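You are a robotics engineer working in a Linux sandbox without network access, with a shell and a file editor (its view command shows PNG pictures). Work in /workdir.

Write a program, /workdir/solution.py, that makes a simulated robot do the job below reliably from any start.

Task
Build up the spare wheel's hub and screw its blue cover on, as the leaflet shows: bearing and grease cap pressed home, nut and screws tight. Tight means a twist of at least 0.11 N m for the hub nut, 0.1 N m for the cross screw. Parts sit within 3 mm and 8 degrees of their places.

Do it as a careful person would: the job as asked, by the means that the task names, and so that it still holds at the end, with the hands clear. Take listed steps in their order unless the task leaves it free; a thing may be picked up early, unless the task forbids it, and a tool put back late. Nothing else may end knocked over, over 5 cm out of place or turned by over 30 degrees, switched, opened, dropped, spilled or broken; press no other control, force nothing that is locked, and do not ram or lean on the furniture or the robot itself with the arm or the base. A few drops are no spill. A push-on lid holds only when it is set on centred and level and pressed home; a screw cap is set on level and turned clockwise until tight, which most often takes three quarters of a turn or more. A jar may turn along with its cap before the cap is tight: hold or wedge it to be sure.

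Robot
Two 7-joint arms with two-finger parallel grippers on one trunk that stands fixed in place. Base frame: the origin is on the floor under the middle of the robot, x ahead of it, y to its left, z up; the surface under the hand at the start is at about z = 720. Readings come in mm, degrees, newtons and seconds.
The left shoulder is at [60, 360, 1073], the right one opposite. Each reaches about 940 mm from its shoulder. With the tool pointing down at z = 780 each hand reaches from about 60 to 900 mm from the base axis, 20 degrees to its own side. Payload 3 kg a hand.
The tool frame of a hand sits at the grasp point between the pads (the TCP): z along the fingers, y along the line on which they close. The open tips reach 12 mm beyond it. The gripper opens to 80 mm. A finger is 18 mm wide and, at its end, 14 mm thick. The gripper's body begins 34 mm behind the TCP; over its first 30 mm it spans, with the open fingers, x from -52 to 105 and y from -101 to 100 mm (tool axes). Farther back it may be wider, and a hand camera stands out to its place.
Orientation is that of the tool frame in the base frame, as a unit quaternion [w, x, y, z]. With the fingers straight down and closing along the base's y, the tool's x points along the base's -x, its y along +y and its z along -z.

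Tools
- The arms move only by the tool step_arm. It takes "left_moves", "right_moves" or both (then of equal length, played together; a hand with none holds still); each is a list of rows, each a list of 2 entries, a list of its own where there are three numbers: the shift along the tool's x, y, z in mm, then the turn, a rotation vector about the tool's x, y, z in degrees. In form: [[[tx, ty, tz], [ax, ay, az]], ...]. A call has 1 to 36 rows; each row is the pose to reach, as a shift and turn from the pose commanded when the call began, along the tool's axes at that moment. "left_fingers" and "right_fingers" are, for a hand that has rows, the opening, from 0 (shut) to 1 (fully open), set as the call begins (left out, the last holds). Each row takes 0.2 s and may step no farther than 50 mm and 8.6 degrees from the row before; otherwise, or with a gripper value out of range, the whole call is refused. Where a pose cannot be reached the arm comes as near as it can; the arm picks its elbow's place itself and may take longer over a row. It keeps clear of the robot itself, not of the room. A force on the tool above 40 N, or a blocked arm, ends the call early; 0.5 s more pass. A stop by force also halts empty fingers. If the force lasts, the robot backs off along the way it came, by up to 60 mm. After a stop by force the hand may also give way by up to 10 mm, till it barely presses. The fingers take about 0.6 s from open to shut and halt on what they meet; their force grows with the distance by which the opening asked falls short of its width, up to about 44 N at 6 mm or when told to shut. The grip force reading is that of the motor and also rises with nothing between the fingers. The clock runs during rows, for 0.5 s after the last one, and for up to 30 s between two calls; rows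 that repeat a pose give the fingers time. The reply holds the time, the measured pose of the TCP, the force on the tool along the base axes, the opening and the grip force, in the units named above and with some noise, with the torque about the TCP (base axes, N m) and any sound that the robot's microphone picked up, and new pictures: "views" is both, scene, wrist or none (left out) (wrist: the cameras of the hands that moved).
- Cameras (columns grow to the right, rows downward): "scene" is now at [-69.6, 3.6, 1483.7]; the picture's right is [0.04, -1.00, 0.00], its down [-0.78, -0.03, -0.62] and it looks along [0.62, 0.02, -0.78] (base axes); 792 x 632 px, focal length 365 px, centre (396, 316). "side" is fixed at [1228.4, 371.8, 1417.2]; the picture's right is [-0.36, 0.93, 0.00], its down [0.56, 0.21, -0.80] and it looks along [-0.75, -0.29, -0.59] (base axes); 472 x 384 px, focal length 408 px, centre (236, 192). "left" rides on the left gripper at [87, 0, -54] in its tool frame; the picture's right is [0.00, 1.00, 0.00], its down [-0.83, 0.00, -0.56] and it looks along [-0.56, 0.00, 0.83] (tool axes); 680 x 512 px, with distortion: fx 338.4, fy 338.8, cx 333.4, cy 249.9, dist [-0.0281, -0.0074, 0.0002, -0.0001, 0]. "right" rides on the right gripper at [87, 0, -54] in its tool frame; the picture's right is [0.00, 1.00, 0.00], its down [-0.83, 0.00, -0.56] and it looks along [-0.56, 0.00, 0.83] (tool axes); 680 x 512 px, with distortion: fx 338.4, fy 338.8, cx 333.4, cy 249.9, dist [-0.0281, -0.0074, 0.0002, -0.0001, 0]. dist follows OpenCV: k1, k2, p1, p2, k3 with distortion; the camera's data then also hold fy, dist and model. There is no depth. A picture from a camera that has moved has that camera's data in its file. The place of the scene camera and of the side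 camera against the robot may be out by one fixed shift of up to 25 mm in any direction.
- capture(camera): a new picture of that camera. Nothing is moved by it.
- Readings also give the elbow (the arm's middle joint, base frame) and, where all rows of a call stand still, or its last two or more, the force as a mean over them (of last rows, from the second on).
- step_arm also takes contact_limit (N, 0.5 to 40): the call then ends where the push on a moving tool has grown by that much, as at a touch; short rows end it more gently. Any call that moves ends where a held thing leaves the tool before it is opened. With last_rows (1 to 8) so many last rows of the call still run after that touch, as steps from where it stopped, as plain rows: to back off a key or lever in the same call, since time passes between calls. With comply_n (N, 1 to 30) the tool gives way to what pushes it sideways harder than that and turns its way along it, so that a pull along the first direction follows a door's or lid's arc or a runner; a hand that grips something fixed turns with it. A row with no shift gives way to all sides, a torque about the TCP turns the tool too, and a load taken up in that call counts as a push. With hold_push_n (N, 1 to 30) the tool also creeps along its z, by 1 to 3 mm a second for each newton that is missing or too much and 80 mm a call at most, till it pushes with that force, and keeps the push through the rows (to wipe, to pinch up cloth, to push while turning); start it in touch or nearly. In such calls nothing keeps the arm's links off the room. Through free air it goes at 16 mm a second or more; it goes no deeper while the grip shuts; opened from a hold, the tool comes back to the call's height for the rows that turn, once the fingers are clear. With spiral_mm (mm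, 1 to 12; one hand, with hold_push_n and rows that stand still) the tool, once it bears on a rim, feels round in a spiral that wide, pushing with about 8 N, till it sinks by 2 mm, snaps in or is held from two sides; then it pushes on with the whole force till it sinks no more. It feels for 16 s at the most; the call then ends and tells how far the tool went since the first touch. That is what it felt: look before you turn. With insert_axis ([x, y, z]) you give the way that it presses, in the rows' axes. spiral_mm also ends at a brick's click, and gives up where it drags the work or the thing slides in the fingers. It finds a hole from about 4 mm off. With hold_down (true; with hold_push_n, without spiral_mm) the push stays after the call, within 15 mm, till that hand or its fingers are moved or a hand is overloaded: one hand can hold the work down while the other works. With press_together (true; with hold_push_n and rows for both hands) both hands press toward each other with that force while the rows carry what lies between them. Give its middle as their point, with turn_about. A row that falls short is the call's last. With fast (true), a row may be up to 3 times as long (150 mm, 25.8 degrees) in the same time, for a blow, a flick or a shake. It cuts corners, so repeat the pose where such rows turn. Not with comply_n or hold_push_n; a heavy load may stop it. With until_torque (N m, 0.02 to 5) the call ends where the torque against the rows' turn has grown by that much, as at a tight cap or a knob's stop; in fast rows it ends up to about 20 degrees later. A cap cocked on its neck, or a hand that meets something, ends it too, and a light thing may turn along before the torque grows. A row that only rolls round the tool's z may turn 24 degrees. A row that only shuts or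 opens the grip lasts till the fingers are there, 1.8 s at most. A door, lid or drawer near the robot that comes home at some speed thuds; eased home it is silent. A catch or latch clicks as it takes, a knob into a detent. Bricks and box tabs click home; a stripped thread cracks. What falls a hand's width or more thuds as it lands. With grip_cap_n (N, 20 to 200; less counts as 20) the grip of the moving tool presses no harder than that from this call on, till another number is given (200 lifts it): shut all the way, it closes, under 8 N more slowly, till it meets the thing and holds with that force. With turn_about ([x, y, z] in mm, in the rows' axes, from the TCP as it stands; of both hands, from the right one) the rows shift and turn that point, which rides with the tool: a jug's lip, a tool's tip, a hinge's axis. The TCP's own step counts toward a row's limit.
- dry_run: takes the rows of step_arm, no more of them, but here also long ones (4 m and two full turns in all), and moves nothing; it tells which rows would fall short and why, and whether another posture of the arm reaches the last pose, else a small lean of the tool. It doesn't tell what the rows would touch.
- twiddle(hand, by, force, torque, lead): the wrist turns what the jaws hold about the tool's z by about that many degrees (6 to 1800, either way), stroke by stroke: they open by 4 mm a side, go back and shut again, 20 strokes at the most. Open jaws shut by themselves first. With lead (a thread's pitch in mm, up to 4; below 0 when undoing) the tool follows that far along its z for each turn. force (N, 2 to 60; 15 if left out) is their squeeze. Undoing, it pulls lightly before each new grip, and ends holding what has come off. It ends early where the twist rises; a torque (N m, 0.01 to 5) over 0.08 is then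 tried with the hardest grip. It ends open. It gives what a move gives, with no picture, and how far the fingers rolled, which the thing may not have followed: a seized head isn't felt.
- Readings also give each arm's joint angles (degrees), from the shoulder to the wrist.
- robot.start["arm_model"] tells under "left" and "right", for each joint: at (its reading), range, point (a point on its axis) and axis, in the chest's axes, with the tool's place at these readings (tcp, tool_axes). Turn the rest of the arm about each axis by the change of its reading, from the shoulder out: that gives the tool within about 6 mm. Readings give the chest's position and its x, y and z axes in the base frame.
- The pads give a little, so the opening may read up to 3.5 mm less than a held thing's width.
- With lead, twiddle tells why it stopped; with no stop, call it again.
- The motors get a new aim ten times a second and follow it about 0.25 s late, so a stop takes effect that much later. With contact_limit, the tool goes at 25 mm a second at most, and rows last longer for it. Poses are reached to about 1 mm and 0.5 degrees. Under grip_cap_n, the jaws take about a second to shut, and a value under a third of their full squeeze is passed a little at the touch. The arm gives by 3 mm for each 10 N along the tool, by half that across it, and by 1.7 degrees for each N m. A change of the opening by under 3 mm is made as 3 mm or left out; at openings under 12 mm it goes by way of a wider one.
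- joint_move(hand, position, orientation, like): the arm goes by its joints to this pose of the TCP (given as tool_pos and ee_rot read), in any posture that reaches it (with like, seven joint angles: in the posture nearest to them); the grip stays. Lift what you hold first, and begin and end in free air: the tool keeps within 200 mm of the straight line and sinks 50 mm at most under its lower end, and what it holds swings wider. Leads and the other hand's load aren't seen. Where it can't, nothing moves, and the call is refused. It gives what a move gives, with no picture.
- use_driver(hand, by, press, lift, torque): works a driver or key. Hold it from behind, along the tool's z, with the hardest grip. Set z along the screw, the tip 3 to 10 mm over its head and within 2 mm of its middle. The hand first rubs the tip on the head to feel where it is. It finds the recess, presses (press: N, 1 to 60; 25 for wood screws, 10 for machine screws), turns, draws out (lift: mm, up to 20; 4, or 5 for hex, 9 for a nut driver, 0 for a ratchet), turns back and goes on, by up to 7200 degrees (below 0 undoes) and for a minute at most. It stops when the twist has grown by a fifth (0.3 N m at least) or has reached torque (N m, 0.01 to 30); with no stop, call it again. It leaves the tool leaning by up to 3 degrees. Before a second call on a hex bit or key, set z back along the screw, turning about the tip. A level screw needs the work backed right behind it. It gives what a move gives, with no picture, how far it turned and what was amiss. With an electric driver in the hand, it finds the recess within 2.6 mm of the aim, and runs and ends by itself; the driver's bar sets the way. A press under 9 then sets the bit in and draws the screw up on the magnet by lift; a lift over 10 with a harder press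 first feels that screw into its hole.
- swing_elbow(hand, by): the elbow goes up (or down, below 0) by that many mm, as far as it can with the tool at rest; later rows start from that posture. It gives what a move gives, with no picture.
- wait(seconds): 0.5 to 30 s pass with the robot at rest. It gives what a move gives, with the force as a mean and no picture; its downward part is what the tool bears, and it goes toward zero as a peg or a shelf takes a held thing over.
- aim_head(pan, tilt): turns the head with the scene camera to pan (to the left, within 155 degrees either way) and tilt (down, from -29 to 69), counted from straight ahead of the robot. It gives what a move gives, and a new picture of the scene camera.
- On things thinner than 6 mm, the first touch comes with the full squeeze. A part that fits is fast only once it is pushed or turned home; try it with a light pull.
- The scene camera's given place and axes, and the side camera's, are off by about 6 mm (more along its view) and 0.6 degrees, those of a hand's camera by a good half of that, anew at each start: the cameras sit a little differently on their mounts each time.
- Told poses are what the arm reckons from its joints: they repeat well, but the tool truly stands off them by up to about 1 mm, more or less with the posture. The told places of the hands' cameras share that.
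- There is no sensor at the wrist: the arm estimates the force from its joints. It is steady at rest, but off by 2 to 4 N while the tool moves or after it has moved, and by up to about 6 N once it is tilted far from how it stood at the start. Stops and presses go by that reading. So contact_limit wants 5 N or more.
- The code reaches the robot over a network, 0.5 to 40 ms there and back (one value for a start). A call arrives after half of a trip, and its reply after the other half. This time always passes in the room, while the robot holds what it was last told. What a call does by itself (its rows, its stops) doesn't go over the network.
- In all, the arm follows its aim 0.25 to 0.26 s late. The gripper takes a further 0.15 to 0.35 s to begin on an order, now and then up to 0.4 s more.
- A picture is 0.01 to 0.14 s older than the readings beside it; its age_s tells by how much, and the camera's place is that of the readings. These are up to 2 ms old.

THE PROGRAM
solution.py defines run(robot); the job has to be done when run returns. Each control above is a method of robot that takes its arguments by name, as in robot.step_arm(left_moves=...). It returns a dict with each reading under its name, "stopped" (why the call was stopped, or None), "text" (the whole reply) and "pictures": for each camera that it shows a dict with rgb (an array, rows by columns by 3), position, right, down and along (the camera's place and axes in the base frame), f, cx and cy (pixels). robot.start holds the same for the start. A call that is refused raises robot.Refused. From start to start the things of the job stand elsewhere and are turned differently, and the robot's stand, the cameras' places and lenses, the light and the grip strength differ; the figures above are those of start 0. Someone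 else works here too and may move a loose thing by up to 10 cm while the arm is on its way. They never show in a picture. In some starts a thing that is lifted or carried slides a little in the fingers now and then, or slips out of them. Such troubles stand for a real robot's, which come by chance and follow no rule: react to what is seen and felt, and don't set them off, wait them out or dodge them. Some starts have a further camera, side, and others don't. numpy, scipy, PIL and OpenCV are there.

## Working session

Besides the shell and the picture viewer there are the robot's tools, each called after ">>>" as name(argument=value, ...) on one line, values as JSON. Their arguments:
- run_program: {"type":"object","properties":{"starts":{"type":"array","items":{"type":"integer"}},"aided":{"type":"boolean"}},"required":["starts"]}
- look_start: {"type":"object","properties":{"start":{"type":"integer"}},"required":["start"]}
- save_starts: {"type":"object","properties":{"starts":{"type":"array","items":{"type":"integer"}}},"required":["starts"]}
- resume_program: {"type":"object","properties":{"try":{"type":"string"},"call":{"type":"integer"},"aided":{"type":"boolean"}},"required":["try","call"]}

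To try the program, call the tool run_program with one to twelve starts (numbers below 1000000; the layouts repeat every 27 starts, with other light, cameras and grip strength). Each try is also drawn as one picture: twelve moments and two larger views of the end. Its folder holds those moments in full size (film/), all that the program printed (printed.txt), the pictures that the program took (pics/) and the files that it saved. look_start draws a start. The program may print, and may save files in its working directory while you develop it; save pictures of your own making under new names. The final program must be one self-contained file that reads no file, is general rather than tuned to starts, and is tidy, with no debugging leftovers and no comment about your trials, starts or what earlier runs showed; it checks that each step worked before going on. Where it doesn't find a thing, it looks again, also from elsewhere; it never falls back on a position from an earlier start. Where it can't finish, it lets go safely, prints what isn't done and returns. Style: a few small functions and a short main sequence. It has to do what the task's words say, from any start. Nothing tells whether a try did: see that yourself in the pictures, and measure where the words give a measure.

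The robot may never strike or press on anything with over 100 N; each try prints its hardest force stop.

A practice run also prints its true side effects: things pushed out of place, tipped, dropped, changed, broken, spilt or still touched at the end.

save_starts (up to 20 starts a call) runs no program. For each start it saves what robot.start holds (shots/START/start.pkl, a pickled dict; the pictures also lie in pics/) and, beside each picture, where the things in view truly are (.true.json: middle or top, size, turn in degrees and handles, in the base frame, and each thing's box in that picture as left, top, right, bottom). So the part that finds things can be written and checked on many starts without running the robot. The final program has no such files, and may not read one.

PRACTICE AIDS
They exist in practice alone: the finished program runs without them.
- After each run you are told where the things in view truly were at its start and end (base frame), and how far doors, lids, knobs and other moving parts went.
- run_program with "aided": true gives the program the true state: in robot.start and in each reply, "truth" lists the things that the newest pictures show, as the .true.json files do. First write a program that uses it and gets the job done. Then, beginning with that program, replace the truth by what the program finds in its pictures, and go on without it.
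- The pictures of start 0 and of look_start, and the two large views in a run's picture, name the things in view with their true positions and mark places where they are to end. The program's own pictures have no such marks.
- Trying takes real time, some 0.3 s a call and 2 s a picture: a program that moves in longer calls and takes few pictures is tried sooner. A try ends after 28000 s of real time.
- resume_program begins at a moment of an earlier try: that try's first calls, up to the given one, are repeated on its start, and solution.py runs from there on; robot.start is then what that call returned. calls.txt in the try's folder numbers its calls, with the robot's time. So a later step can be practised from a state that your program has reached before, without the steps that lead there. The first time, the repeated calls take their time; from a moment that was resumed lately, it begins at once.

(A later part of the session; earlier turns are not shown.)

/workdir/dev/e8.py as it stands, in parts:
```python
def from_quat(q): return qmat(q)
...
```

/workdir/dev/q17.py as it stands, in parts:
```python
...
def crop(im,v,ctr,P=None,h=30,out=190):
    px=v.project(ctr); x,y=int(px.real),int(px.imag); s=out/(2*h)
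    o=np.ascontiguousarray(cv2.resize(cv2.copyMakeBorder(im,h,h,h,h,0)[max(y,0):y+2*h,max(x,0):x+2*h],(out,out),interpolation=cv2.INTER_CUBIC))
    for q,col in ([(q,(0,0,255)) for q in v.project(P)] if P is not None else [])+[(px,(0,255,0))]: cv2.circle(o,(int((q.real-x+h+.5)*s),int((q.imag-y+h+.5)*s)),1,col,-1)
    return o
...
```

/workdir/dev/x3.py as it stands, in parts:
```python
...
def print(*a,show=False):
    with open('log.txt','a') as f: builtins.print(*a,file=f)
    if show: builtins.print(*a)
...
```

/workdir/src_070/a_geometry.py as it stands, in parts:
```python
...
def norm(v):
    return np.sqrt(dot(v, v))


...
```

```bash
cd /workdir; sed -n 1425,1530p runs/070_start104/calls.txt | cut -c1-260; ls runs/070_start104
```

```text
1425 2330.6 s step_arm
1426 2331.3 s step_arm
1427 2333.0 s step_arm
1428 2334.2 s step_arm
1429 2335.3 s step_arm
1430 2341.9 s joint_move
1431 2344.4 s joint_move
1432 2345.3 s joint_move
1433 2346.8 s step_arm
1434 2348.8 s step_arm
1435 2351.3 s step_arm
1436 2356.0 s step_arm
1437 2357.1 s step_arm
1438 2359.9 s joint_move
1439 2361.1 s joint_move
1440 2361.1 s capture
1441 2362.9 s step_arm
1442 2367.2 s step_arm
1443 2367.9 s step_arm
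1444 2367.9 s capture
1445 2370.5 s joint_move
1446 2372.9 s joint_move
1447 2373.0 s capture
1448 2373.8 s step_arm
1449 2375.3 s step_arm
1450 2376.1 s step_arm
1451 2376.8 s step_arm
1452 2377.5 s step_arm
1453 2397.3 s use_driver
1454 2399.6 s step_arm
1455 2402.2 s joint_move
1456 2404.1 s joint_move
1457 2404.1 s capture
1458 2405.0 s step_arm
1459 2405.7 s step_arm
1460 2406.4 s step_arm
1461 2407.2 s step_arm
1462 2407.9 s step_arm
1463 2419.7 s use_driver
1464 2422.1 s step_arm
1465 2424.7 s joint_move
1466 2426.1 s joint_move
1467 2426.1 s capture
1468 2427.1 s step_arm
1469 2431.1 s step_arm
1470 2431.8 s step_arm
1471 2431.8 s capture
1472 2434.9 s joint_move
1473 2437.4 s joint_move
1474 2437.4 s capture
1475 2438.3 s step_arm
1476 2439.0 s step_arm
1477 2439.7 s step_arm
1478 2440.5 s step_arm
1479 2441.2 s step_arm
1480 2453.1 s use_driver
1481 2453.7 s step_arm
1482 2454.6 s step_arm
1483 2457.0 s step_arm
1484 2459.3 s joint_move
1485 2461.2 s joint_move
1486 2461.3 s capture
1487 2462.2 s step_arm
1488 2462.9 s step_arm
1489 2463.7 s step_arm
1490 2464.4 s step_arm
1491 2465.1 s step_arm
1492 2476.6 s use_driver
1493 2479.1 s step_arm
1494 2481.6 s joint_move
1495 2482.9 s joint_move
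1496 2483.0 s capture
1497 2484.0 s step_arm
1498 2487.9 s step_arm
1499 2488.7 s step_arm
1500 2488.7 s capture
1501 2491.7 s joint_move
1502 2494.3 s joint_move
1503 2494.3 s capture
1504 2495.3 s step_arm
1505 2496.2 s step_arm
1506 2496.9 s step_arm
1507 2497.6 s step_arm
1508 2498.4 s step_arm
1509 2509.8 s use_driver
1510 2512.1 s step_arm
1511 2515.2 s joint_move
1512 2517.8 s joint_move
1513 2517.9 s capture
1514 2518.8 s step_arm
1515 2519.6 s step_arm
1516 2520.3 s step_arm
1517 2521.1 s step_arm
1518 2521.8 s step_arm
1519 2532.4 s use_driver
1520 2534.8 s step_arm
1521 2538.1 s joint_move
1522 2539.2 s joint_move
1523 2539.2 s capture
1524 2540.9 s step_arm
1525 2544.7 s step_arm
1526 2545.4 s step_arm
1527 2545.5 s capture
1528 2548.5 s joint_move
1529 2549.6 s joint_move
1530 2551.1 s step_arm
calls.txt
film
film.png
pics
printed.txt
solution.py
```

```bash
cd /workdir; ls runs/070_start104/pics | tail -40; cat src/c_arm.py | head -150
```

```text
898_left.json
898_left.png
901_left.json
901_left.png
904_left.json
904_left.png
907_left.json
907_left.png
910_left.json
910_left.png
912_left.json
912_left.png
915_left.json
915_left.png
918_left.json
918_left.png
922_left.json
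922_left.png
941_left.json
941_left.png
945_left.json
945_left.png
956_left.json
956_left.png
959_left.json
959_left.png
962_left.json
962_left.png
965_left.json
965_left.png
968_left.json
968_left.png
980_left.json
980_left.png
982_left.json
982_left.png
984_left.json
984_left.png
988_left.json
988_left.png


# ---------------------------------------------------------------- moving an arm

EASY = 6.                             # a posture that costs less is far from the joints' ends and easy to leave


class Arm:
    """One arm. Every move is reckoned from the pose that was last measured."""

    def __init__(self, robot, side):
        self.robot, self.side, self.site, self.mount = robot, side, None, np.zeros(6)
        start = robot.start
        self.chain = Chain(start['arm_model'][side], np.array(start['chest position']), np.array(start['chest axes']))
        self.other, self.held, self.lost, self.snapped = None, None, None, False
        self.trail = []
        self.read(start)

    def read(self, reply):
        def value(name):
            return np.array(reply[f'{self.side}_{name}'], float)
        self.p, self.R = value('tool_pos'), Rot.from_quat(np.roll(value('ee_rot'), -1)).as_matrix()
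        self.q, self.moment, self.opening = value('joint angles'), value('moment'), float(value('opening'))
        self.stopped = reply.get('stopped')
        self.snapped |= 'snap' in reply.get('text', '')
        if self.held and (self.opening < self.held.least or 'left the tool' in str(self.stopped)):
            self.held, self.lost = None, self.held.carried(self.p, self.R)
            raise Retry('a part slipped out')

    def rows(self, rows, opening=None, **options):
        if opening is not None:
            options[self.side + '_fingers'] = float(np.clip(opening / 80, 0, 1))
        self.read(self.robot.step_arm(**{self.side + '_moves': np.array(rows, float).tolist()}, **options))

    def hold(self, rows=1, **options):
        self.rows(np.zeros((rows, 2, 3)), **options)

    def move(self, p, R=None, step=45., **options):
        """A straight move. Tells whether it ran to its end."""
        R = self.R if R is None else R
        change = np.array([(p - self.p) @ self.R, Rot.from_matrix(self.R.T @ R).as_rotvec(degrees=True)])
        count = int(np.ceil(max(norm(change[0]) / step, norm(change[1]) / 8.4, 1)))
        self.rows([change * (i + 1) / count for i in range(min(count, 36))], **options)
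        if count > 36 and not self.stopped:
            return self.move(p, R, step, **options)
        return not self.stopped

    def follow(self, poses, **options):
        """Goes through poses that lie close together. Tells whether it got to the last."""
        self.rows([[(p - self.p) @ self.R, Rot.from_matrix(self.R.T @ R).as_rotvec(degrees=True)] for p, R in poses],
                  **options)
        return not self.stopped

    def miss(self, p, R, lever):
        """How far the tool is from a pose, with a wrong turn counted at this distance."""
        return norm(p - self.p) + lever * Rot.from_matrix(self.R.T @ R).magnitude()

    def settle(self, p, R, within=.45, lever=0.):
        """Creeps to a pose: the joints stick, so a move may end up to a millimetre off."""
        for _ in range(4):
            if self.miss(p, R, lever) > within and not self.move(self.p + .8 * (p - self.p), R):
                raise Retry(f'the {self.side} hand met something')

    def spin(self, degrees, **options):
        """Rolls the tool about its z as far as the wrist allows. Returns how far it went."""
        wrist = self.q[6]
        degrees = np.clip(degrees, wrist - self.chain.high[6] + 8, wrist - self.chain.low[6] - 8)
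        count = int(abs(degrees) / 23.9) + 1
        self.rows([[np.zeros(3), Z * degrees * min(row / count, 1)] for row in range(1, count + 2)], **options)
        return wrist - self.q[6]

    def link_clearance(self, q):
        p, R, points, axes = self.chain.forward(q)
        outward = axes[5] * (1 if self.side == 'left' else -1)
        balls = [points[3] + 68 * axes[3], points[3] - 68 * axes[3], points[5] + 30 * outward,
                 points[5] - 88 * outward, (points[3] + points[5]) / 2, *(p - back * R[:, :, 2] for back in (150, 225))]
        balls = np.array(balls)
        return np.minimum(self.site.distance(balls), self.site.floor_distance(balls)).min(0) - 57

    def postures(self, p, R):
        """Joint angles that reach a pose clear of the room, the best first, and what they cost."""
        q = self.chain.inverse(p, R)
        margin = np.minimum(q - self.chain.low, self.chain.high - q)
        q, margin = q[margin.min(1) > 4], margin[margin.min(1) > 4]
        if not len(q):
            return q, np.zeros(0)
        clear = self.link_clearance(q)
        shoulder, _, _, elbow, _, wrist, _ = self.chain.forward(q)[2]
        swing = angle_about(unit(wrist - shoulder), Z, elbow - shoulder)
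        cost = ((np.maximum(25 - margin, 0) / 15) ** 2).sum(1) + (np.maximum(50 - clear, 0) / 25) ** 2
        cost += (swing / 30) ** 2 + (q[:, 2] / 45) ** 2 + (q[:, 4] / 80) ** 2 + (q[:, 4] / 100) ** 4
        cost += 3 * np.clip(1 - q[:, 5] / 10, 0, 1)
        order = [i for i in np.argsort(cost) if clear[i] > 12 and abs(swing[i]) < 60 and abs(q[i, 2]) < 75]
        return q[order], cost[order]

    def effort(self, p, R):
        costs = self.postures(p, R)[1]
        return costs[0] if len(costs) else np.inf

    def clearance(self, q):
        """For rows of joint angles: how much room the arm, the hand and its load have."""
        p, R, _, _ = self.chain.forward(q)
        hand = hand_points(p, R, self.opening)
        if self.held:
            hand = np.concatenate([hand, p[:, None] + self.held.load() @ R.swapaxes(1, 2)], 1)
        near = [self.site.distance(hand), self.site.floor_distance(hand) - 25]
        near += [part.distance(hand) for part in self.site.parts + self.site.fittings]
        return np.minimum(np.min(near, axis=(0, 2)), self.link_clearance(q))

    def way_is_free(self, first, last):
        """Whether the joints can go straight from one posture to another."""
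        q = np.linspace(first, last, 24)
        p, near, rise = self.chain.forward(q)[0], self.clearance(q), 2.5 * np.arange(24) - 2
        needed = np.minimum(25, np.minimum(near[0] + rise, near[-1] + rise[::-1]))
        stray = norm(np.cross(p - p[0], unit(p[-1] - p[0]))).max()
        return (near >= needed).all() and stray < 160 and p[:, 2].min() > min(p[0, 2], p[-1, 2]) - 35

    def pose_at(self, q):
        return tuple(value[0] for value in self.chain.forward(q[None])[:2])

    def by_joints(self, q):
        """Tells whether the arm took up the posture."""
        (p, R), last = self.pose_at(q), self.q
        orientation = np.roll(Rot.from_matrix(R).as_quat(), 1).tolist()
        try:
            self.read(self.robot.joint_move(hand=self.side, position=p.tolist(), orientation=orientation,
                                            like=q.tolist()))
        except self.robot.Refused:
            return False
        if self.stopped:
            raise Retry(f'the {self.side} arm was stopped on its way')
        self.trail = self.trail[-2:] + [last]
        return True

    def detours(self, goal, count):
        """Postures to pass through: recent ones, some high over the work, and some near both ends of the way."""
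        yield from self.trail
        for y in (60, 260) if self.side == 'left' else (-260, -60):
            for yaw, z in grid((-140, -70, 0, 70, 140), (900, 1010, 1100)):
                yield from self.postures(self.site.at(40, y, z), facing(yaw))[0][:1]
        for q, other in ((self.q, goal), (goal, self.q)):
            p, R = self.pose_at(q)
            near = [(p + rise * Z - back * Y, R, q) for rise, back in ((40, 0), (90, 40), (170, 130))]
            for share in RANDOM.uniform(0, 1, count):
                lean = Rot.from_rotvec(RANDOM.normal(0, (15, 15, 40)) * share, degrees=True).as_matrix()
                shift = RANDOM.uniform((-80, -200, 0), (200, 40, 160)) * share + 15 * Z
                near.append((p + shift, lean @ R, q + share * RANDOM.uniform() * (other - q)))
            for p, R, like in near:
                yield from sorted(self.postures(p, R)[0], key=lambda option: norm(option - like))[:1]
```

```bash
cd /workdir; ls runs/070_start104/pics | grep png | sort -n | tail -22; python - <<'E'
from PIL import Image
import glob,re,json
fs=sorted(glob.glob('runs/070_start104/pics/*_left.png'),key=lambda f:int(re.findall(r'(\d+)_left',f)[0]))
fs=[f for f in fs if int(re.findall(r'(\d+)_left',f)[0])>=1438][:12]
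print(fs)
W=Image.new('RGB',(4*480,3*480))
for i,f in enumerate(fs):
    im=Image.open(f).crop((253,130,413,290)).resize((480,480),Image.LANCZOS)
    W.paste(im,(i%4*480,i//4*480))
W.save('/tmp/m.png')
E
```

```text
1479_left.png
1481_left.png
1483_left.png
1485_left.png
1490_left.png
1513_left.png
1517_left.png
1520_left.png
1531_left.png
1541_left.png
1545_left.png
1548_left.png
1560_left.png
1570_left.png
1574_left.png
1577_left.png
1587_left.png
1598_left.png
1602_left.png
1612_left.png
1614_left.png
1616_left.png
['runs/070_start104/pics/1479_left.png', 'runs/070_start104/pics/1481_left.png', 'runs/070_start104/pics/1483_left.png', 'runs/070_start104/pics/1485_left.png', 'runs/070_start104/pics/1490_left.png', 'runs/070_start104/pics/1513_left.png', 'runs/070_start104/pics/1517_left.png', 'runs/070_start104/pics/1520_left.png', 'runs/070_start104/pics/1531_left.png', 'runs/070_start104/pics/1541_left.png', 'runs/070_start104/pics/1545_left.png', 'runs/070_start104/pics/1548_left.png']
```

View /tmp/m.png

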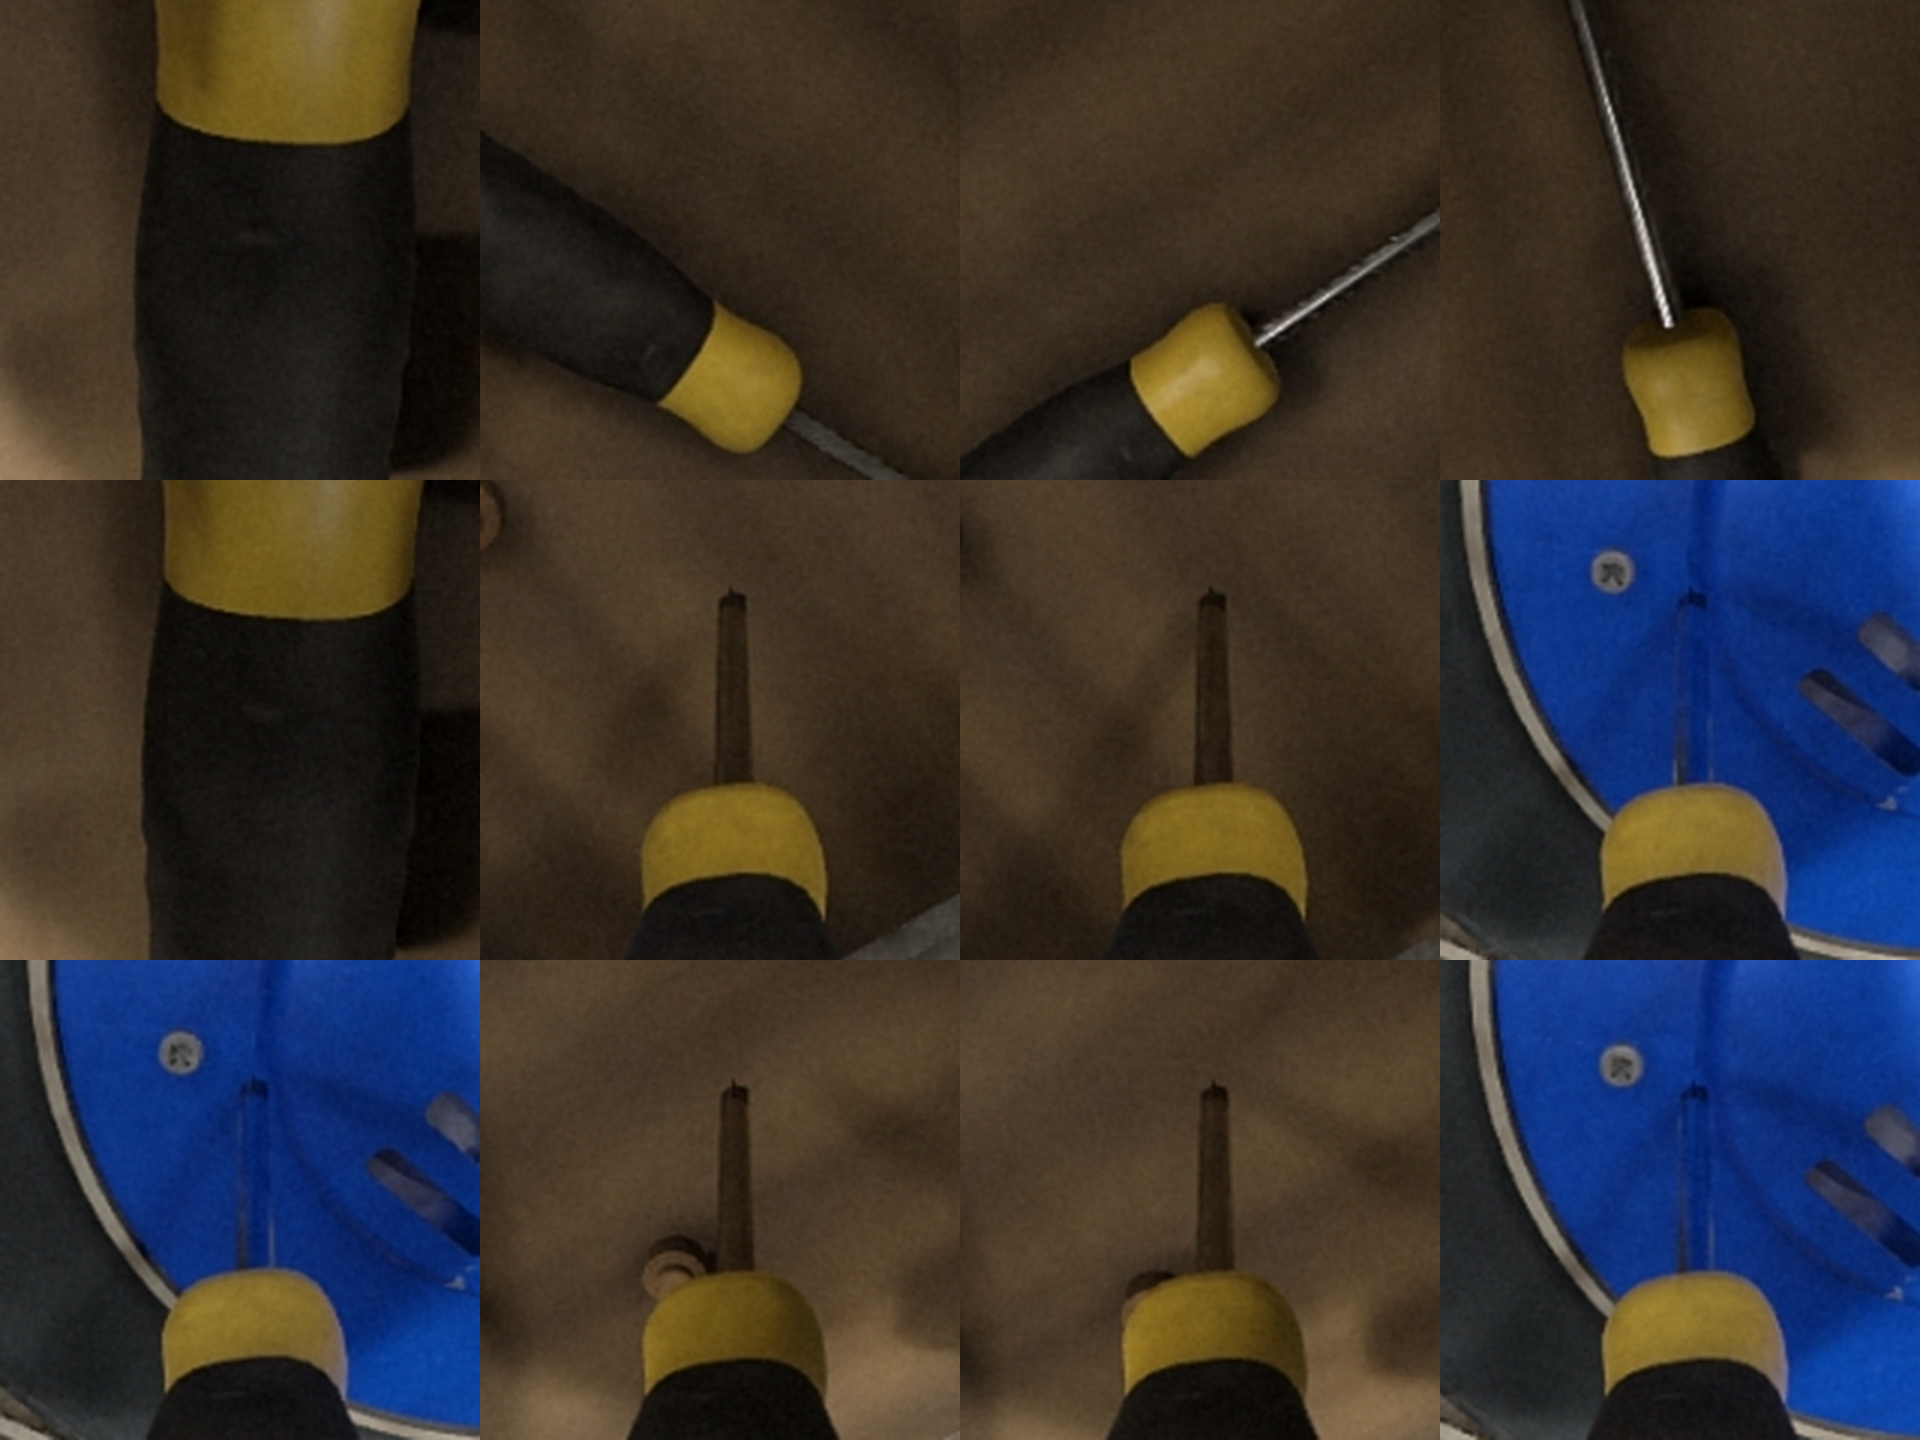

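```bash
cd /workdir; cmp solution.py solution_070.py && cat > solution.py <<'E'
def run(robot):
    s = robot.start
    print('before', s['left_tool_pos'], s['left_ee_rot'], s['left_moment'], s['left_force'])
    r = robot.use_driver(hand='left', by=2400, press=12, lift=4, torque=.35)
    print('STOPPED', r['stopped'])
    print(r['text'])
E
```

```text
(no output)
```

>>> resume_program(try="070_start104", call=1452)

```text
start 104: the program ran to its end; ended at 2397 s after 1 calls; force stops 1, the hardest at 40 N; side effects: fw driver is still touched; picture: runs/071_start104/film.png
truly, at the start (base frame, mm): spacer middle [632.0, 449.0, 737.0], turned 169.0 degrees; dust seal middle [672.0, 515.0, 735.0], turned -90.0 degrees; axle washer middle [612.0, 395.0, 743.0], turned -90.0 degrees; rubber bush middle [711.0, 530.0, 737.0], turned 104.0 degrees; rubber bush middle [484.0, 584.0, 728.0], turned 138.0 degrees; rubber bush middle [584.0, 450.0, 737.0], turned -134.0 degrees; rubber bush middle [591.0, 358.0, 737.0], turned 65.0 degrees; blue cover middle [502.0, -250.0, 772.0], turned -90.0 degrees; ball bearing middle [724.0, 408.0, 733.0], turned -81.0 degrees; hub nut middle [774.0, 380.0, 725.0], turned 171.0 degrees; grease cap middle [535.0, 512.0, 751.0], turned -8.0 degrees; cross screw middle [546.0, 582.0, 724.0], turned 124.0 degrees; cross screw middle [604.0, 572.0, 736.0], turned 169.0 degrees; cross screw middle [492.0, 354.0, 736.0], turned -40.0 degrees; cross screw middle [482.0, 389.0, 743.0], turned -90.0 degrees; cross screwdriver middle [387.0, 440.0, 747.0], turned 90.0 degrees
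truly, at the end (base frame, mm): spacer middle [487.0, 115.0, 798.0], turned 170.0 degrees; dust seal middle [487.0, 115.0, 797.0], turned -110.0 degrees; axle washer middle [487.0, 115.0, 805.0], turned -90.0 degrees; rubber bush middle [560.0, 189.0, 816.0], turned -14.0 degrees; rubber bush middle [413.0, 42.0, 816.0], turned 176.0 degrees; rubber bush middle [560.0, 42.0, 816.0], turned -93.0 degrees; rubber bush middle [413.0, 189.0, 816.0], turned -30.0 degrees; blue cover middle [488.0, 114.0, 836.0], turned -90.0 degrees; ball bearing middle [487.0, 115.0, 788.0], turned -155.0 degrees; hub nut middle [487.0, 115.0, 811.0], turned -48.0 degrees; grease cap middle [487.0, 115.0, 803.0], turned -28.0 degrees; cross screw middle [413.0, 42.0, 816.0], turned -133.0 degrees; cross screw middle [561.0, 189.0, 816.0], turned -97.0 degrees; cross screw middle [414.0, 189.0, 816.0], turned -32.0 degrees; cross screw middle [560.0, 41.0, 816.0], turned 74.0 degrees; cross screwdriver middle [559.0, 45.0, 925.0], turned -39.0 degrees
before [561.0, 39.4, 1010.3] [0.001, -0.342, 0.94, 0.0] [-0.32, 0.2, -0.17] [0.2, 3.0, -1.4]
STOPPED the bit has left its recess
time_s: 2397.3
left_tool_pos: [557.2, 46.8, 998.8]
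left_ee_rot: [0.012, 0.297, 0.954, -0.042]
left_force: [-0.1, 1.0, 1.8]
left_moment: [-0.25, 0.39, -0.1]
left_opening: 28.8
left_grip_force: 45.0
left_joint angles: [27.6, 10.0, 3.8, 117.6, 4.8, 50.0, -6.3]
left_elbow: [178.0, 292.0, 1370.1]
right_tool_pos: [447.0, -364.7, 1079.8]
right_ee_rot: [-0.002, 0.0, 1.0, 0.0]
right_force: [0.3, 1.0, 0.0]
right_moment: [-0.28, -0.16, -0.06]
right_opening: 59.4
right_grip_force: 0.1
right_joint angles: [0.0, -28.7, -0.7, 146.0, -0.3, 62.9, -0.4]
right_elbow: [-19.9, -360.9, 1390.0]
chest position: [0.0, -0.0, 1072.9]
chest axes: [[1.0, 0.0, 0.0], [0.0, 1.0, 0.0], [0.0, 0.0, 1.0]]
head pan, tilt: [4.5, 50.3]
stops so far: 1, the hardest at 40 N
turned: 51.0
stopped: the bit has left its recess
```

```bash
cd /workdir; cp solution_070.py solution.py; ls runs | tail -3; grep -rh "stopped: " runs/0[4-6]*/calls.log 2>/dev/null | grep -i -E "twist|recess|bit|driver" | sed 's/[0-9.]\+/N/g' | sort | uniq -c | sort -rn | head; ls runs/069* -d; ls runs/069*/ | head -20; cat dev/x3.py | head -80
```

```text
070_start110
070_start111
071_start104
runs/069_start32
runs/069_start34
runs/069_start37
runs/069_start38
runs/069_start39
runs/069_start40
runs/069_start42
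runs/069_start43
runs/069_start46
runs/069_start49
runs/069_start52
runs/069_start53
runs/069_start32/:
calls.log
calls.txt
ck_1.pkl
ck_7.pkl
ck_8.pkl
ck_9.pkl
data.pkl
film
film.png
log.txt
pics
printed.txt
solution.py

runs/069_start34/:
calls.log
calls.txt
ck_1.pkl
ck_10.pkl

import pickle; cv2.setNumThreads(1)
try:
    import threadpoolctl; threadpoolctl.threadpool_limits(1)
except ImportError: pass
np.set_printoptions(suppress=True,precision=2,linewidth=200)
_read=Arm.read
def _rd(self,reply): self.reply=reply; self.force=np.array(reply[self.side+'_force']); _read(self,reply)
Arm.read=_rd
STD=('time_s','tool_pos','ee_rot','_force','mean force','_moment','_opening','joint angles','_elbow','chest','head pan','joints allow','stops so far')
def extra(r): return ' ; '.join(l[:90] for l in r['text'].split('\n') if not any(k in l.split(':')[0] for k in STD))
def st(A,tag): print(tag,'t',A.reply['time_s'],A.p.round(1),'F',A.force,'M',A.moment,'op',A.opening,'|',extra(A.reply))
def things(r):
    t=r['truth']; return t if isinstance(t,list) else t['things']
def tell(A,names):
    r=A.robot.capture(camera=A.side)
    T=[t for t in things(r) if t['name'] in names]
    print('   truth',[(t['name'],t['centre'],t['tilt'],t['yaw']) for t in T]); return T
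def must(ok):
    if not ok: raise GiveUp('move failed')
def setup(robot,k=7,c=(437.4,214.5)):
    if 'arm_model' not in robot.start:
        d=pickle.load(open('/workdir/shots/%d/start.pkl'%k,'rb')); robot.start['arm_model']=d['arm_model']
    L=Arm(robot,'left'); R=Arm(robot,'right'); S=L.site=R.site=Site(np.r_[c[:2],DISC]); return L,R,S
KINDS={'ball bearing':BEARING,'spacer':SPACER,'dust seal':SEAL,'axle washer':WASHER,'hub nut':NUT,'grease cap':CAP,'rubber bush':BUSH,'cross screw':SCREW,'cross screwdriver':DRIVER,'blue cover':COVER}
def chatty(robot):
    jm=robot.joint_move
    def wrapped(**k):
        try:
            r=jm(**k); d=np.array(r[k['hand']+'_joint angles'])-k['like']
            if np.abs(d).max()>8: print('  POSTURE',np.round(k['like']),d.round(),str(r['stopped'])[:20])
            return r
        except robot.Refused as e: print('REFUSED',str(e)[:200],np.round(k['position']),np.round(k['like'])); raise
    robot.joint_move=wrapped

LOG=[]; TAG=['']
def record():
    def look(self):
        r=self.robot.capture(camera=self.side); pic=r['pictures'][self.side]
        LOG.append(dict(tag=TAG[0],side=self.side,pic={**pic,'rgb':cv2.imencode('.png',pic['rgb'])[1]},opening=self.opening,p=self.p,R=self.R,q=self.q,mount=self.mount,truth=things(r) if 'truth' in r else None,n=len(LOG)))
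        return View(pic,self.mount,self.opening)
    Arm.look=look
def dump(**k): pickle.dump(dict(log=LOG,**k),open('data.pkl','wb'))

import builtins
OUT=[]
def print(*a,show=False):
    with open('log.txt','a') as f: builtins.print(*a,file=f)
    if show: builtins.print(*a)
NCALL=[0]; LIMIT=[2500]
def counted(robot):
    for name in ('step_arm','capture','joint_move','use_driver','wait','aim_head','twiddle','dry_run','swing_elbow'):
        def wrap(fn):
            def g(**k):
                r=fn(**k); NCALL[0]+=1; s=str(r.get('stopped'))
                if NCALL[0]>LIMIT[0]: raise GiveUp('too many calls')
                side=k.get('hand') or k.get('camera') or ('left' if 'left_moves' in k else 'right')
                if side in ('left','right') and 'time_s' in r:
                    import traceback
                    with open('calls.log','a') as f: builtins.print(NCALL[0],r['time_s'],side[0],r[side+'_tool_pos'],'F',r[side+'_force'],'Mz',r[side+'_moment'][2],'op',r[side+'_opening'],'q7',r[side+'_joint angles'][6],'>'.join(x.name for x in traceback.extract_stack()[-7:-1] if x.name not in ('rows','wrapped','run','persist')),s[:60]*(s!='None'),file=f)
                if s!='None' and not ('as much as was' in s or 'it sank' in s) :
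                    side=k.get('hand') or ('left' if 'left_moves' in k else 'right')
                    import traceback; print('STOP call',NCALL[0],s[:80],side,r[side+'_tool_pos'],r[side+'_force'],r[side+'_joint angles'],'>'.join(f.name for f in traceback.extract_stack()[-8:-1]))
                return r
            return g
        setattr(robot,name,wrap(getattr(robot,name)))
def plain(o):
    if isinstance(o,Kind): return ('KIND',o.name)
    if isinstance(o,(Part,Grasp,Site)): return ('OBJ',type(o).__name__,{k:plain(v) for k,v in o.__dict__.items() if k not in ("views","check","wheel_before")})
    if isinstance(o,list): return [plain(v) for v in o]
    if isinstance(o,set): return ('SET',[plain(v) for v in o])
    if isinstance(o,dict): return ('DICT',[(plain(k),plain(v)) for k,v in o.items()])
    return o
def rich(o):
    if isinstance(o,list): return [rich(v) for v in o]
    if isinstance(o,tuple) and o and isinstance(o[0],str):
        if o[0]=='KIND': return [k for k in globals().values() if isinstance(k,Kind) and k.name==o[1]][0]
        if o[0]=='SET': return {rich(v) for v in o[1]}
        if o[0]=='DICT': return {rich(k):rich(v) for k,v in o[1]}
        x=Site(np.zeros(3)) if o[1]=='Site' else object.__new__(globals()[o[1]]); x.__dict__.update({k:rich(v) for k,v in o[2].items()})
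```

```bash
cd /workdir; grep -h "tighten" runs/0[5-6]*/calls.log 2>/dev/null | grep -E "twist|recess|bit|driver [a-z]|amiss" | awk '{$1=$2=$3="";print}' | sed -E 's/.*tighten //' | sed 's/[0-9.]\+/N/g' | sort | uniq -c | sort -rn | head; cat > solution.py <<'E'
import numpy as np
from scipy.spatial.transform import Rotation as Rot
def pose(r): return np.array(r['left_tool_pos']), Rot.from_quat(np.roll(r['left_ee_rot'],-1)).as_matrix()
def show(tag,r):
    p,R=pose(r)
    print(tag, r['time_s'], p, 'tip', (p+R[:,2]*185).round(1), 'lean', round(np.degrees(np.arccos(-R[2,2])),1), 'M', r['left_moment'], 'F', r['left_force'], r['stopped'], [l for l in r['text'].split('\n') if l.startswith('turned')])
def move(robot,r,p1,R1,**k):
    p,R=pose(r); ch=np.array([(p1-p)@R, Rot.from_matrix(R.T@R1).as_rotvec(degrees=True)])
    n=int(np.ceil(max(np.linalg.norm(ch[0])/20,np.linalg.norm(ch[1])/8.4,1)))
    return robot.step_arm(left_moves=[(ch*(i+1)/n).tolist() for i in range(n)],**k)
def run(robot):
    r=robot.start; p0,R0=pose(r); show('start',r)
    for press,torque in ((25,.35),(12,.2),(25,.2),(12,.35),(18,.25)):
        r=robot.use_driver(hand='left', by=2400, press=press, lift=4, torque=torque); show(f'drive {press} {torque}',r)
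        p,R=pose(r); r=move(robot,r,p+[0,0,18],R,contact_limit=10); show('  up',r)
        r=move(robot,r,p0+[0,0,8],R0)
        for i in range(3): r=move(robot,r,p0,R0)
E
```

```text
(no output)
```

>>> resume_program(try="070_start104", call=1452)

```text
start 104: the program ran to its end; ended at 2550 s after 30 calls; force stops 0; side effects: fw driver is still touched; picture: runs/072_start104/film.png
truly, at the start (base frame, mm): spacer middle [632.0, 449.0, 737.0], turned 169.0 degrees; dust seal middle [672.0, 515.0, 735.0], turned -90.0 degrees; axle washer middle [612.0, 395.0, 743.0], turned -90.0 degrees; rubber bush middle [711.0, 530.0, 737.0], turned 104.0 degrees; rubber bush middle [484.0, 584.0, 728.0], turned 138.0 degrees; rubber bush middle [584.0, 450.0, 737.0], turned -134.0 degrees; rubber bush middle [591.0, 358.0, 737.0], turned 65.0 degrees; blue cover middle [502.0, -250.0, 772.0], turned -90.0 degrees; ball bearing middle [724.0, 408.0, 733.0], turned -81.0 degrees; hub nut middle [774.0, 380.0, 725.0], turned 171.0 degrees; grease cap middle [535.0, 512.0, 751.0], turned -8.0 degrees; cross screw middle [546.0, 582.0, 724.0], turned 124.0 degrees; cross screw middle [604.0, 572.0, 736.0], turned 169.0 degrees; cross screw middle [492.0, 354.0, 736.0], turned -40.0 degrees; cross screw middle [482.0, 389.0, 743.0], turned -90.0 degrees; cross screwdriver middle [387.0, 440.0, 747.0], turned 90.0 degrees
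truly, at the end (base frame, mm): blue cover middle [488.0, 113.0, 836.0], turned -90.0 degrees; grease cap middle [487.0, 115.0, 803.0], turned -28.0 degrees; cross screw middle [561.0, 189.0, 816.0], turned -94.0 degrees; cross screw middle [414.0, 189.0, 816.0], turned -28.0 degrees; cross screw middle [560.0, 41.0, 816.0], turned 74.0 degrees; cross screwdriver middle [556.0, 46.0, 945.0], turned 109.0 degrees; spare wheel middle [487.0, 115.0, 779.0], turned -90.0 degrees; wheel board middle [482.0, 95.0, 738.0], turned -90.0 degrees; leaflet middle [869.0, 88.0, 853.0], turned -83.0 degrees; old engine middle [636.0, -706.0, 852.0], turned -90.0 degrees
start 2377.5 [ 561.    39.4 1010.3] tip [561.3  39.5 825.3] lean 0.1 M [-0.32, 0.2, -0.17] F [0.2, 3.0, -1.4] None []
drive 25 0.35 2397.3 [555.2  48.2 997.8] tip [555.4  31.5 813.6] lean 5.2 M [-0.23, 0.55, -0.13] F [-0.4, 1.9, 3.5] the bit has left its recess ['turned: 51.0']
  up 2398.5 [ 555.4   48.5 1014.5] tip [556.7  31.4 830.3] lean 5.3 M [-0.23, 0.22, -0.07] F [-0.5, 2.5, -2.9] None []
drive 12 0.2 2438.3 [558.5  46.2 998.1] tip [554.4  31.8 813.7] lean 4.6 M [-0.25, 0.37, -0.21] F [0.4, 1.6, 0.9] the bit has left its recess ['turned: 50.0']
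  up 2439.6 [ 558.1   46.5 1014.8] tip [554.7  31.8 830.4] lean 4.7 M [-0.2, 0.13, -0.12] F [-0.7, 2.3, -1.2] None []
drive 25 0.2 2483.4 [555.8  49.3 996.8] tip [556.3  34.5 812.4] lean 4.6 M [-0.28, 0.31, -0.13] F [-1.9, 2.9, 5.6] the bit has left its recess ['turned: 35.0']
  up 2484.7 [ 555.1   48.6 1013.1] tip [556.   34.  828.7] lean 4.5 M [-0.35, 0.36, -0.43] F [-0.9, 2.9, -1.3] None []
drive 12 0.35 2508.9 [555.2  44.2 997.2] tip [546.8  36.3 812.6] lean 3.6 M [-0.33, 0.22, -0.12] F [0.6, 2.8, 4.9] the bit has left its recess ['turned: 36.0']
  up 2510.1 [ 554.9   44.4 1014.1] tip [546.8  36.3 829.5] lean 3.6 M [-0.03, 0.07, -0.21] F [0.1, 0.7, -2.5] None []
drive 18 0.25 2541.9 [553.   41.5 996.9] tip [543.1  47.  812.2] lean 3.5 M [-0.19, 0.36, -0.17] F [-0.3, 1.8, 4.3] the bit has left its recess ['turned: 19.0']
  up 2543.2 [ 553.3   41.9 1013.3] tip [542.7  46.9 828.7] lean 3.6 M [-0.28, 0.26, -0.09] F [-1.3, 2.7, -1.3] None []
```

```bash
cd /workdir; cp solution.py dev/t104.py; cp solution_070.py solution.py
```

```text
(no output)
```

```bash
cd /workdir; cmp solution.py solution_070.py && echo safe; grep -l "twist has grown" runs/*/calls.log | wc -l; grep -h -E "twist has grown|recess" runs/*/calls.log | cut -c1-200 | tail -24; grep -h -E "recess" runs/*/log.txt runs/*/printed.txt | cut -c1-200 | tail; for k in 100 101 102 103 105 106 107 108 109 110 111; do echo $k $(grep -c use_driver runs/070_start$k/calls.txt) $(grep -B1 use_driver runs/070_start$k/calls.txt | awk '/use_driver/{printf "%.0f ", $2-t} {t=$2}'); done
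```

```text
safe
0
drv 0.70 t 824.0 [ 515.5  121.5 1005. ] F [-0.8  0.   2.3] M [ 0.08 -0.06 -0.05] op 32.1 | turned: 58.0 ; stopped: the bit has left its recess
drv 1.00 t 858.2 [ 520.7  123.6 1005.2] F [-1.   2.1  0.7] M [-0.26  0.24  0.12] op 32.1 | turned: 50.0 ; stopped: the bit has left its recess
drv 0.06 t 683.9 [ 499.   138.1 1003.4] F [1.2 0.2 0.9] M [0.01 0.24 0.  ] op 33.1 | turned: 0.0 ; stopped: the bit has found no recess
STOPPED the bit has left its recess
stopped: the bit has left its recess
drive 25 0.35 2397.3 [555.2  48.2 997.8] tip [555.4  31.5 813.6] lean 5.2 M [-0.23, 0.55, -0.13] F [-0.4, 1.9, 3.5] the bit has left its recess ['turned: 51.0']
drive 12 0.2 2438.3 [558.5  46.2 998.1] tip [554.4  31.8 813.7] lean 4.6 M [-0.25, 0.37, -0.21] F [0.4, 1.6, 0.9] the bit has left its recess ['turned: 50.0']
drive 25 0.2 2483.4 [555.8  49.3 996.8] tip [556.3  34.5 812.4] lean 4.6 M [-0.28, 0.31, -0.13] F [-1.9, 2.9, 5.6] the bit has left its recess ['turned: 35.0']
drive 12 0.35 2508.9 [555.2  44.2 997.2] tip [546.8  36.3 812.6] lean 3.6 M [-0.33, 0.22, -0.12] F [0.6, 2.8, 4.9] the bit has left its recess ['turned: 36.0']
drive 18 0.25 2541.9 [553.   41.5 996.9] tip [543.1  47.  812.2] lean 3.5 M [-0.19, 0.36, -0.17] F [-0.3, 1.8, 4.3] the bit has left its recess ['turned: 19.0']
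100 4 25 28 26 22
101 4 22 21 21 23
102 5 25 15 22 38 34
103 4 22 20 24 25
105 4 24 21 24 23
106 4 21 18 23 23
107 4 22 21 22 22
108 4 20 24 24 23
109 4 20 22 23 25
110 4 25 20 23 26
111 7 25 21 22 17 29 14 20
```

```bash
cd /workdir; grep -n "class Grasp" -A48 src/h_grasp.py; grep -n "class Site" -A30 src/b_site.py; grep -n "def feel" -A14 src/c_arm.py; grep -n "^def take" -A40 src/*.py | grep -v n_driver | cut -d- -f2- | cut -c1-140 | head -60; cat dev/mk.sh; grep -n -E "BLADE_TIP|^FLANGE|FLANGE *=" src/[a-m]*.py | head; grep -h -E "^drv|tighten|use_driver" runs/*/printed.txt runs/*/log.txt | grep -o -E "op [0-9.]+ \|.*" | cut -c1-90 | sed -E 's/turned: [0-9.]+//' | sort | uniq -c | sort -rn | head -20
```

```text
5:class Grasp:
6-    """A tool pose on a part that is this wide between the pads. offset, axis and up are in the tool's axes."""
7-
8-    def __init__(self, part, p, R, width, square=True):
9-        self.part, self.p, self.R, self.width, self.square = part, p, R, width, square
10-        self.opening, self.least = width + 10, .3 * width if square else 2.5
11-        self.pivot = None                             # the point about which the screwdriver swivels between the pads
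12-        self.measured = False
13-        self.offset, self.axis, self.up = (part.centre - p) @ R, part.axis @ R, Z @ R
14-
15-    def before(self, distance):
16-        return self.p - unit(self.R[:, 2] - Z) * distance
17-
18-    def load(self):
19-        return self.carried(np.zeros(3), np.eye(3)).skin()
20-
21-    def carried(self, p, R):
22-        """The part with the tool at this pose."""
23-        return Part(self.part.kind, p + R @ self.offset, R @ self.axis)
24-
25-
26-def room(site, p, R, opening, parts):
27-    """For rows of tool poses: the hand's clearance from what is fixed, and from the loose parts."""
28-    hand = hand_points(p, R, opening)
29-    fixed = np.minimum(site.distance(hand), site.floor_distance(hand) + 2.2).min(-1)
30-    near = [part for part in parts if norm(part.centre - p).min() < 160]
31-    return fixed, np.min([part.distance(hand).min(-1) for part in near] + [fixed + 50], axis=0)
32-
33-
34-def toes(p, R, width):
35-    """For rows of tool poses: the corners of the fingertips, opened for parts of these widths."""
36-    corners = grid((-9, 9), (-14, -1e-3, 1e-3, 14), (TIP,))
37-    corners = corners + np.sign(corners * Y) * (width / 2 + 5)[:, None, None]
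38-    return p[:, None] + corners @ R.swapaxes(1, 2)
39-
40-
41-def over_wheel(site, part, p, R, width):
42-    """Raises tool poses on a part that lies on the wheel, to keep the hand off the tyre."""
43-    if site.ground(part.centre) <= BOARD or part.level:
44-        return p
45-    hand = hand_points(p + site.give(part.centre), R, width + 10)
46-    return p + np.clip(2.7 - site.distance(hand).min(1), 0, 6)[:, None] * Z
47-
48-
49-def square_poses(site, part, leans):
50-    """Tool poses with the pads along a part's round side, at these angles to its axis; their widths and costs."""
51-    kind = part.kind
52-    level = unit(np.cross(part.axis, Z)) if 5 < part.tilt < 175 else site.axes[:, 0]
53-    level = unit(level - part.axis * (level @ part.axis))
28:class Site:
29-    """The wheel on its board and what stands round it. Its axes: x away from the robot, y toward the wall."""
30-
31-    def __init__(self, centre, yaw=0.):
32-        self.origin, self.axes = centre - DISC * Z, turn(Z, yaw)
33-        self.leaflet = (0., 0., 330.)                 # its middle's y, its yaw and its half width
34-        self.parts, self.fitted, self.wood, self.wheel_before = [], [], None, None
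35-        self.failures, self.raked, self.searches, self.surveys, self.dropped = [], [], {}, 0, False
36-        self.unfitted = {kind: kind.count for kind in (BEARING, SPACER, SEAL, WASHER, NUT, CAP, BUSH, SCREW, DRIVER)}
37-        self.cover, self.turned = self.at(15, -365, COVER_REST), {}
38-        self.driver_home, self.driver_out, self.blocked, self.handled = None, False, [], set()
39-        self.cap_top = Z                              # both ends of the cap have the same outline
40-
41-    @property
42-    def fittings(self):
43-        """What stands up from the wheel."""
44-        things = [(HUB, (0, 0), DISC), (VALVE, (0, -105.5), DISC), *((POST, post, DISC) for post in POSTS)]
45-        things += [(BUSH, post, DISC + 38) for post in POSTS[:BUSH.count - self.unfitted[BUSH]]]
46-        things += [(SCREW, post, FLANGE - 1) for post in self.turned]
47-        return [Part(kind, self.at(*place, z)) for kind, place, z in things]
48-
49-    def missing(self):
50-        """How many loose parts of each kind are not in the list."""
51-        return {kind: max(count - sum(part.kind is kind for part in self.parts), 0)
52-                for kind, count in self.unfitted.items()}
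53-
54-    def in_vain(self, part):
55-        """How many grasps, and pairs of strokes, have failed where a part is."""
56-        reach = 15 if self.ground(part.centre) > BOARD else 5
57-        return (sum(norm(grasp.part.centre - part.centre) < reach for grasp in self.failures)
58-                + sum(norm(place - part.centre) < reach for place in self.raked) // 2)
217:    def feel(self, p, step=2., force=6.):
218-        """A slow move that ends at a touch. Tells whether there was one."""
219-        return not self.move(p, step=step, contact_limit=force)
220-
221-    def grip(self, force=200):
222-        self.hold(3, opening=0, grip_cap_n=force)
223-
224-    def release(self, opening):
225-        self.held = None
226-        self.hold(3, opening=opening)
src/j_fetch.py:5:def take(arm, grasp):
6-    """Picks a part up, after a last look at it."""
7-    site, part, kind = arm.site, grasp.part, grasp.part.kind
8-    site.failures.append(grasp)
9-    arm.release(grasp.opening)
10-    arm.go(grasp.before(50), grasp.R)
11-    site.failures.pop()
12-    grasp.p = grasp.p - part.centre
13-    if not still_there(arm, part):
14-        raise Retry(f'the {kind.name} lies elsewhere')
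15-    grasp.p += part.centre
16-    near = grasp.before(min(part.centre[2] + part.depth(-Z) + TIP + 5 - grasp.p[2], 40))
17-    site.parts.remove(part)
18-    site.failures.append(grasp)
19-    site.handled.add(kind)
20-    arm.lost = part
21-    if kind is DRIVER and not site.driver_out:
22-        site.driver_home, site.driver_out = site.driver_home if at_home(site, part) else part, True
23-    for goal in (near, grasp.p):
24-        if not arm.feel(goal, step=4, force=8) or norm(arm.p - goal) < 2:
25-            arm.settle(goal, grasp.R)
26-        elif site.ground(part.centre) <= BOARD or norm(arm.p - grasp.p) > 5:
27-            raise Retry(f'a finger met something beside the {kind.name}')
28-    if kind is WASHER and not part.level:
29-        arm.feel(grasp.p - 3 * Z, step=.5, force=5)
30-    arm.grip(20 if kind.soft else 200)
31-    if not (.7 * grasp.width if grasp.square and not kind.soft else grasp.least) < arm.opening < grasp.width + 2:
32-        raise Retry(f'the fingers missed the {kind.name}')
33-    arm.held = Grasp(grasp.carried(grasp.p, grasp.R), arm.p, arm.R, grasp.width, grasp.square)
34-    arm.held.offset[1] *= not grasp.square
35-    arm.held.pivot = grasp.pivot
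36-    site.searches[kind] = 0
37-    arm.move(grasp.before(45), grasp.R, step=15)
38-    site.failures.pop()
39-
40-
41-def holds(arm, grasp, place, tilt=0., yaws=np.arange(-180, 180, 15), standing=False):
42-    """Tool poses that bring a part's middle to a place, or stand it there, the best first. tilt None: as it lay."""
43-    site = arm.site
44-    lean = angle_about(Y, -Z, grasp.up if tilt is None else grasp.axis)
45-    R = facing(np.array(yaws), np.sign(lean) * (abs(lean) - (tilt or 0)))
-
src/k_hub.py:52:def take_anew(arm, place, opening, squeeze):
53-    """Lets go, winds the wrist back by whole sides of a hexagon and grips again at a place."""
54-    arm.release(opening)
55-    arm.spin(-60 * max((108 - arm.q[6]) // 60, 0))
56-    arm.move(place, facing(angle_about(Z, Y, arm.R[:, 1])))
57-    arm.grip(squeeze)
58-
59-
60-def screw_nut(arm):
61-    """Runs the nut down. It is tight when it stands still and its corners force the jaws apart."""
62-    site = arm.site
63-    onto_axle(arm, NUT, yaws=wound_back(arm, site.at(0, 0, AXLE_TOP + 10)))
64-    start, turned = site.at(0, 0, arm.p[2]), arm.spin(240, hold_push_n=3)
65-    while turned < 3300:
66-        take_anew(arm, start - min(turned, 1900) / 360 * NUT_PITCH * Z, 32, 20)
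67-        if arm.opening < NUT_FLATS - 3:
68-            raise Retry('the hub nut has not stayed on the axle')
69-        turned += arm.spin(240 if turned < 1850 else 85)
#!/bin/bash
# mk.sh extra files... : src modules + extras -> solution.py
cd /workdir; cat $(ls src/[a-y]*.py) "$@" > solution.py; python -m py_compile solution.py && wc -l solution.py
src/b_site.py:8:FLANGE = DISC + 45                    # the top of the cover's flange, once it is on
src/d_parts.py:28:BLADE_TIP = -114.5                                  # along the screwdriver, from the middle of its yellow collar
      2 op 32.4 |  ; stopped: the bit has left its recess
      2 op 32.1 |  ; stopped: the bit has left its recess
      1 op 33.1 |  ; stopped: the bit has found no recess
      1 op 32.5 |  ; stopped: the bit has found no recess
      1 op 32.2 | 
```

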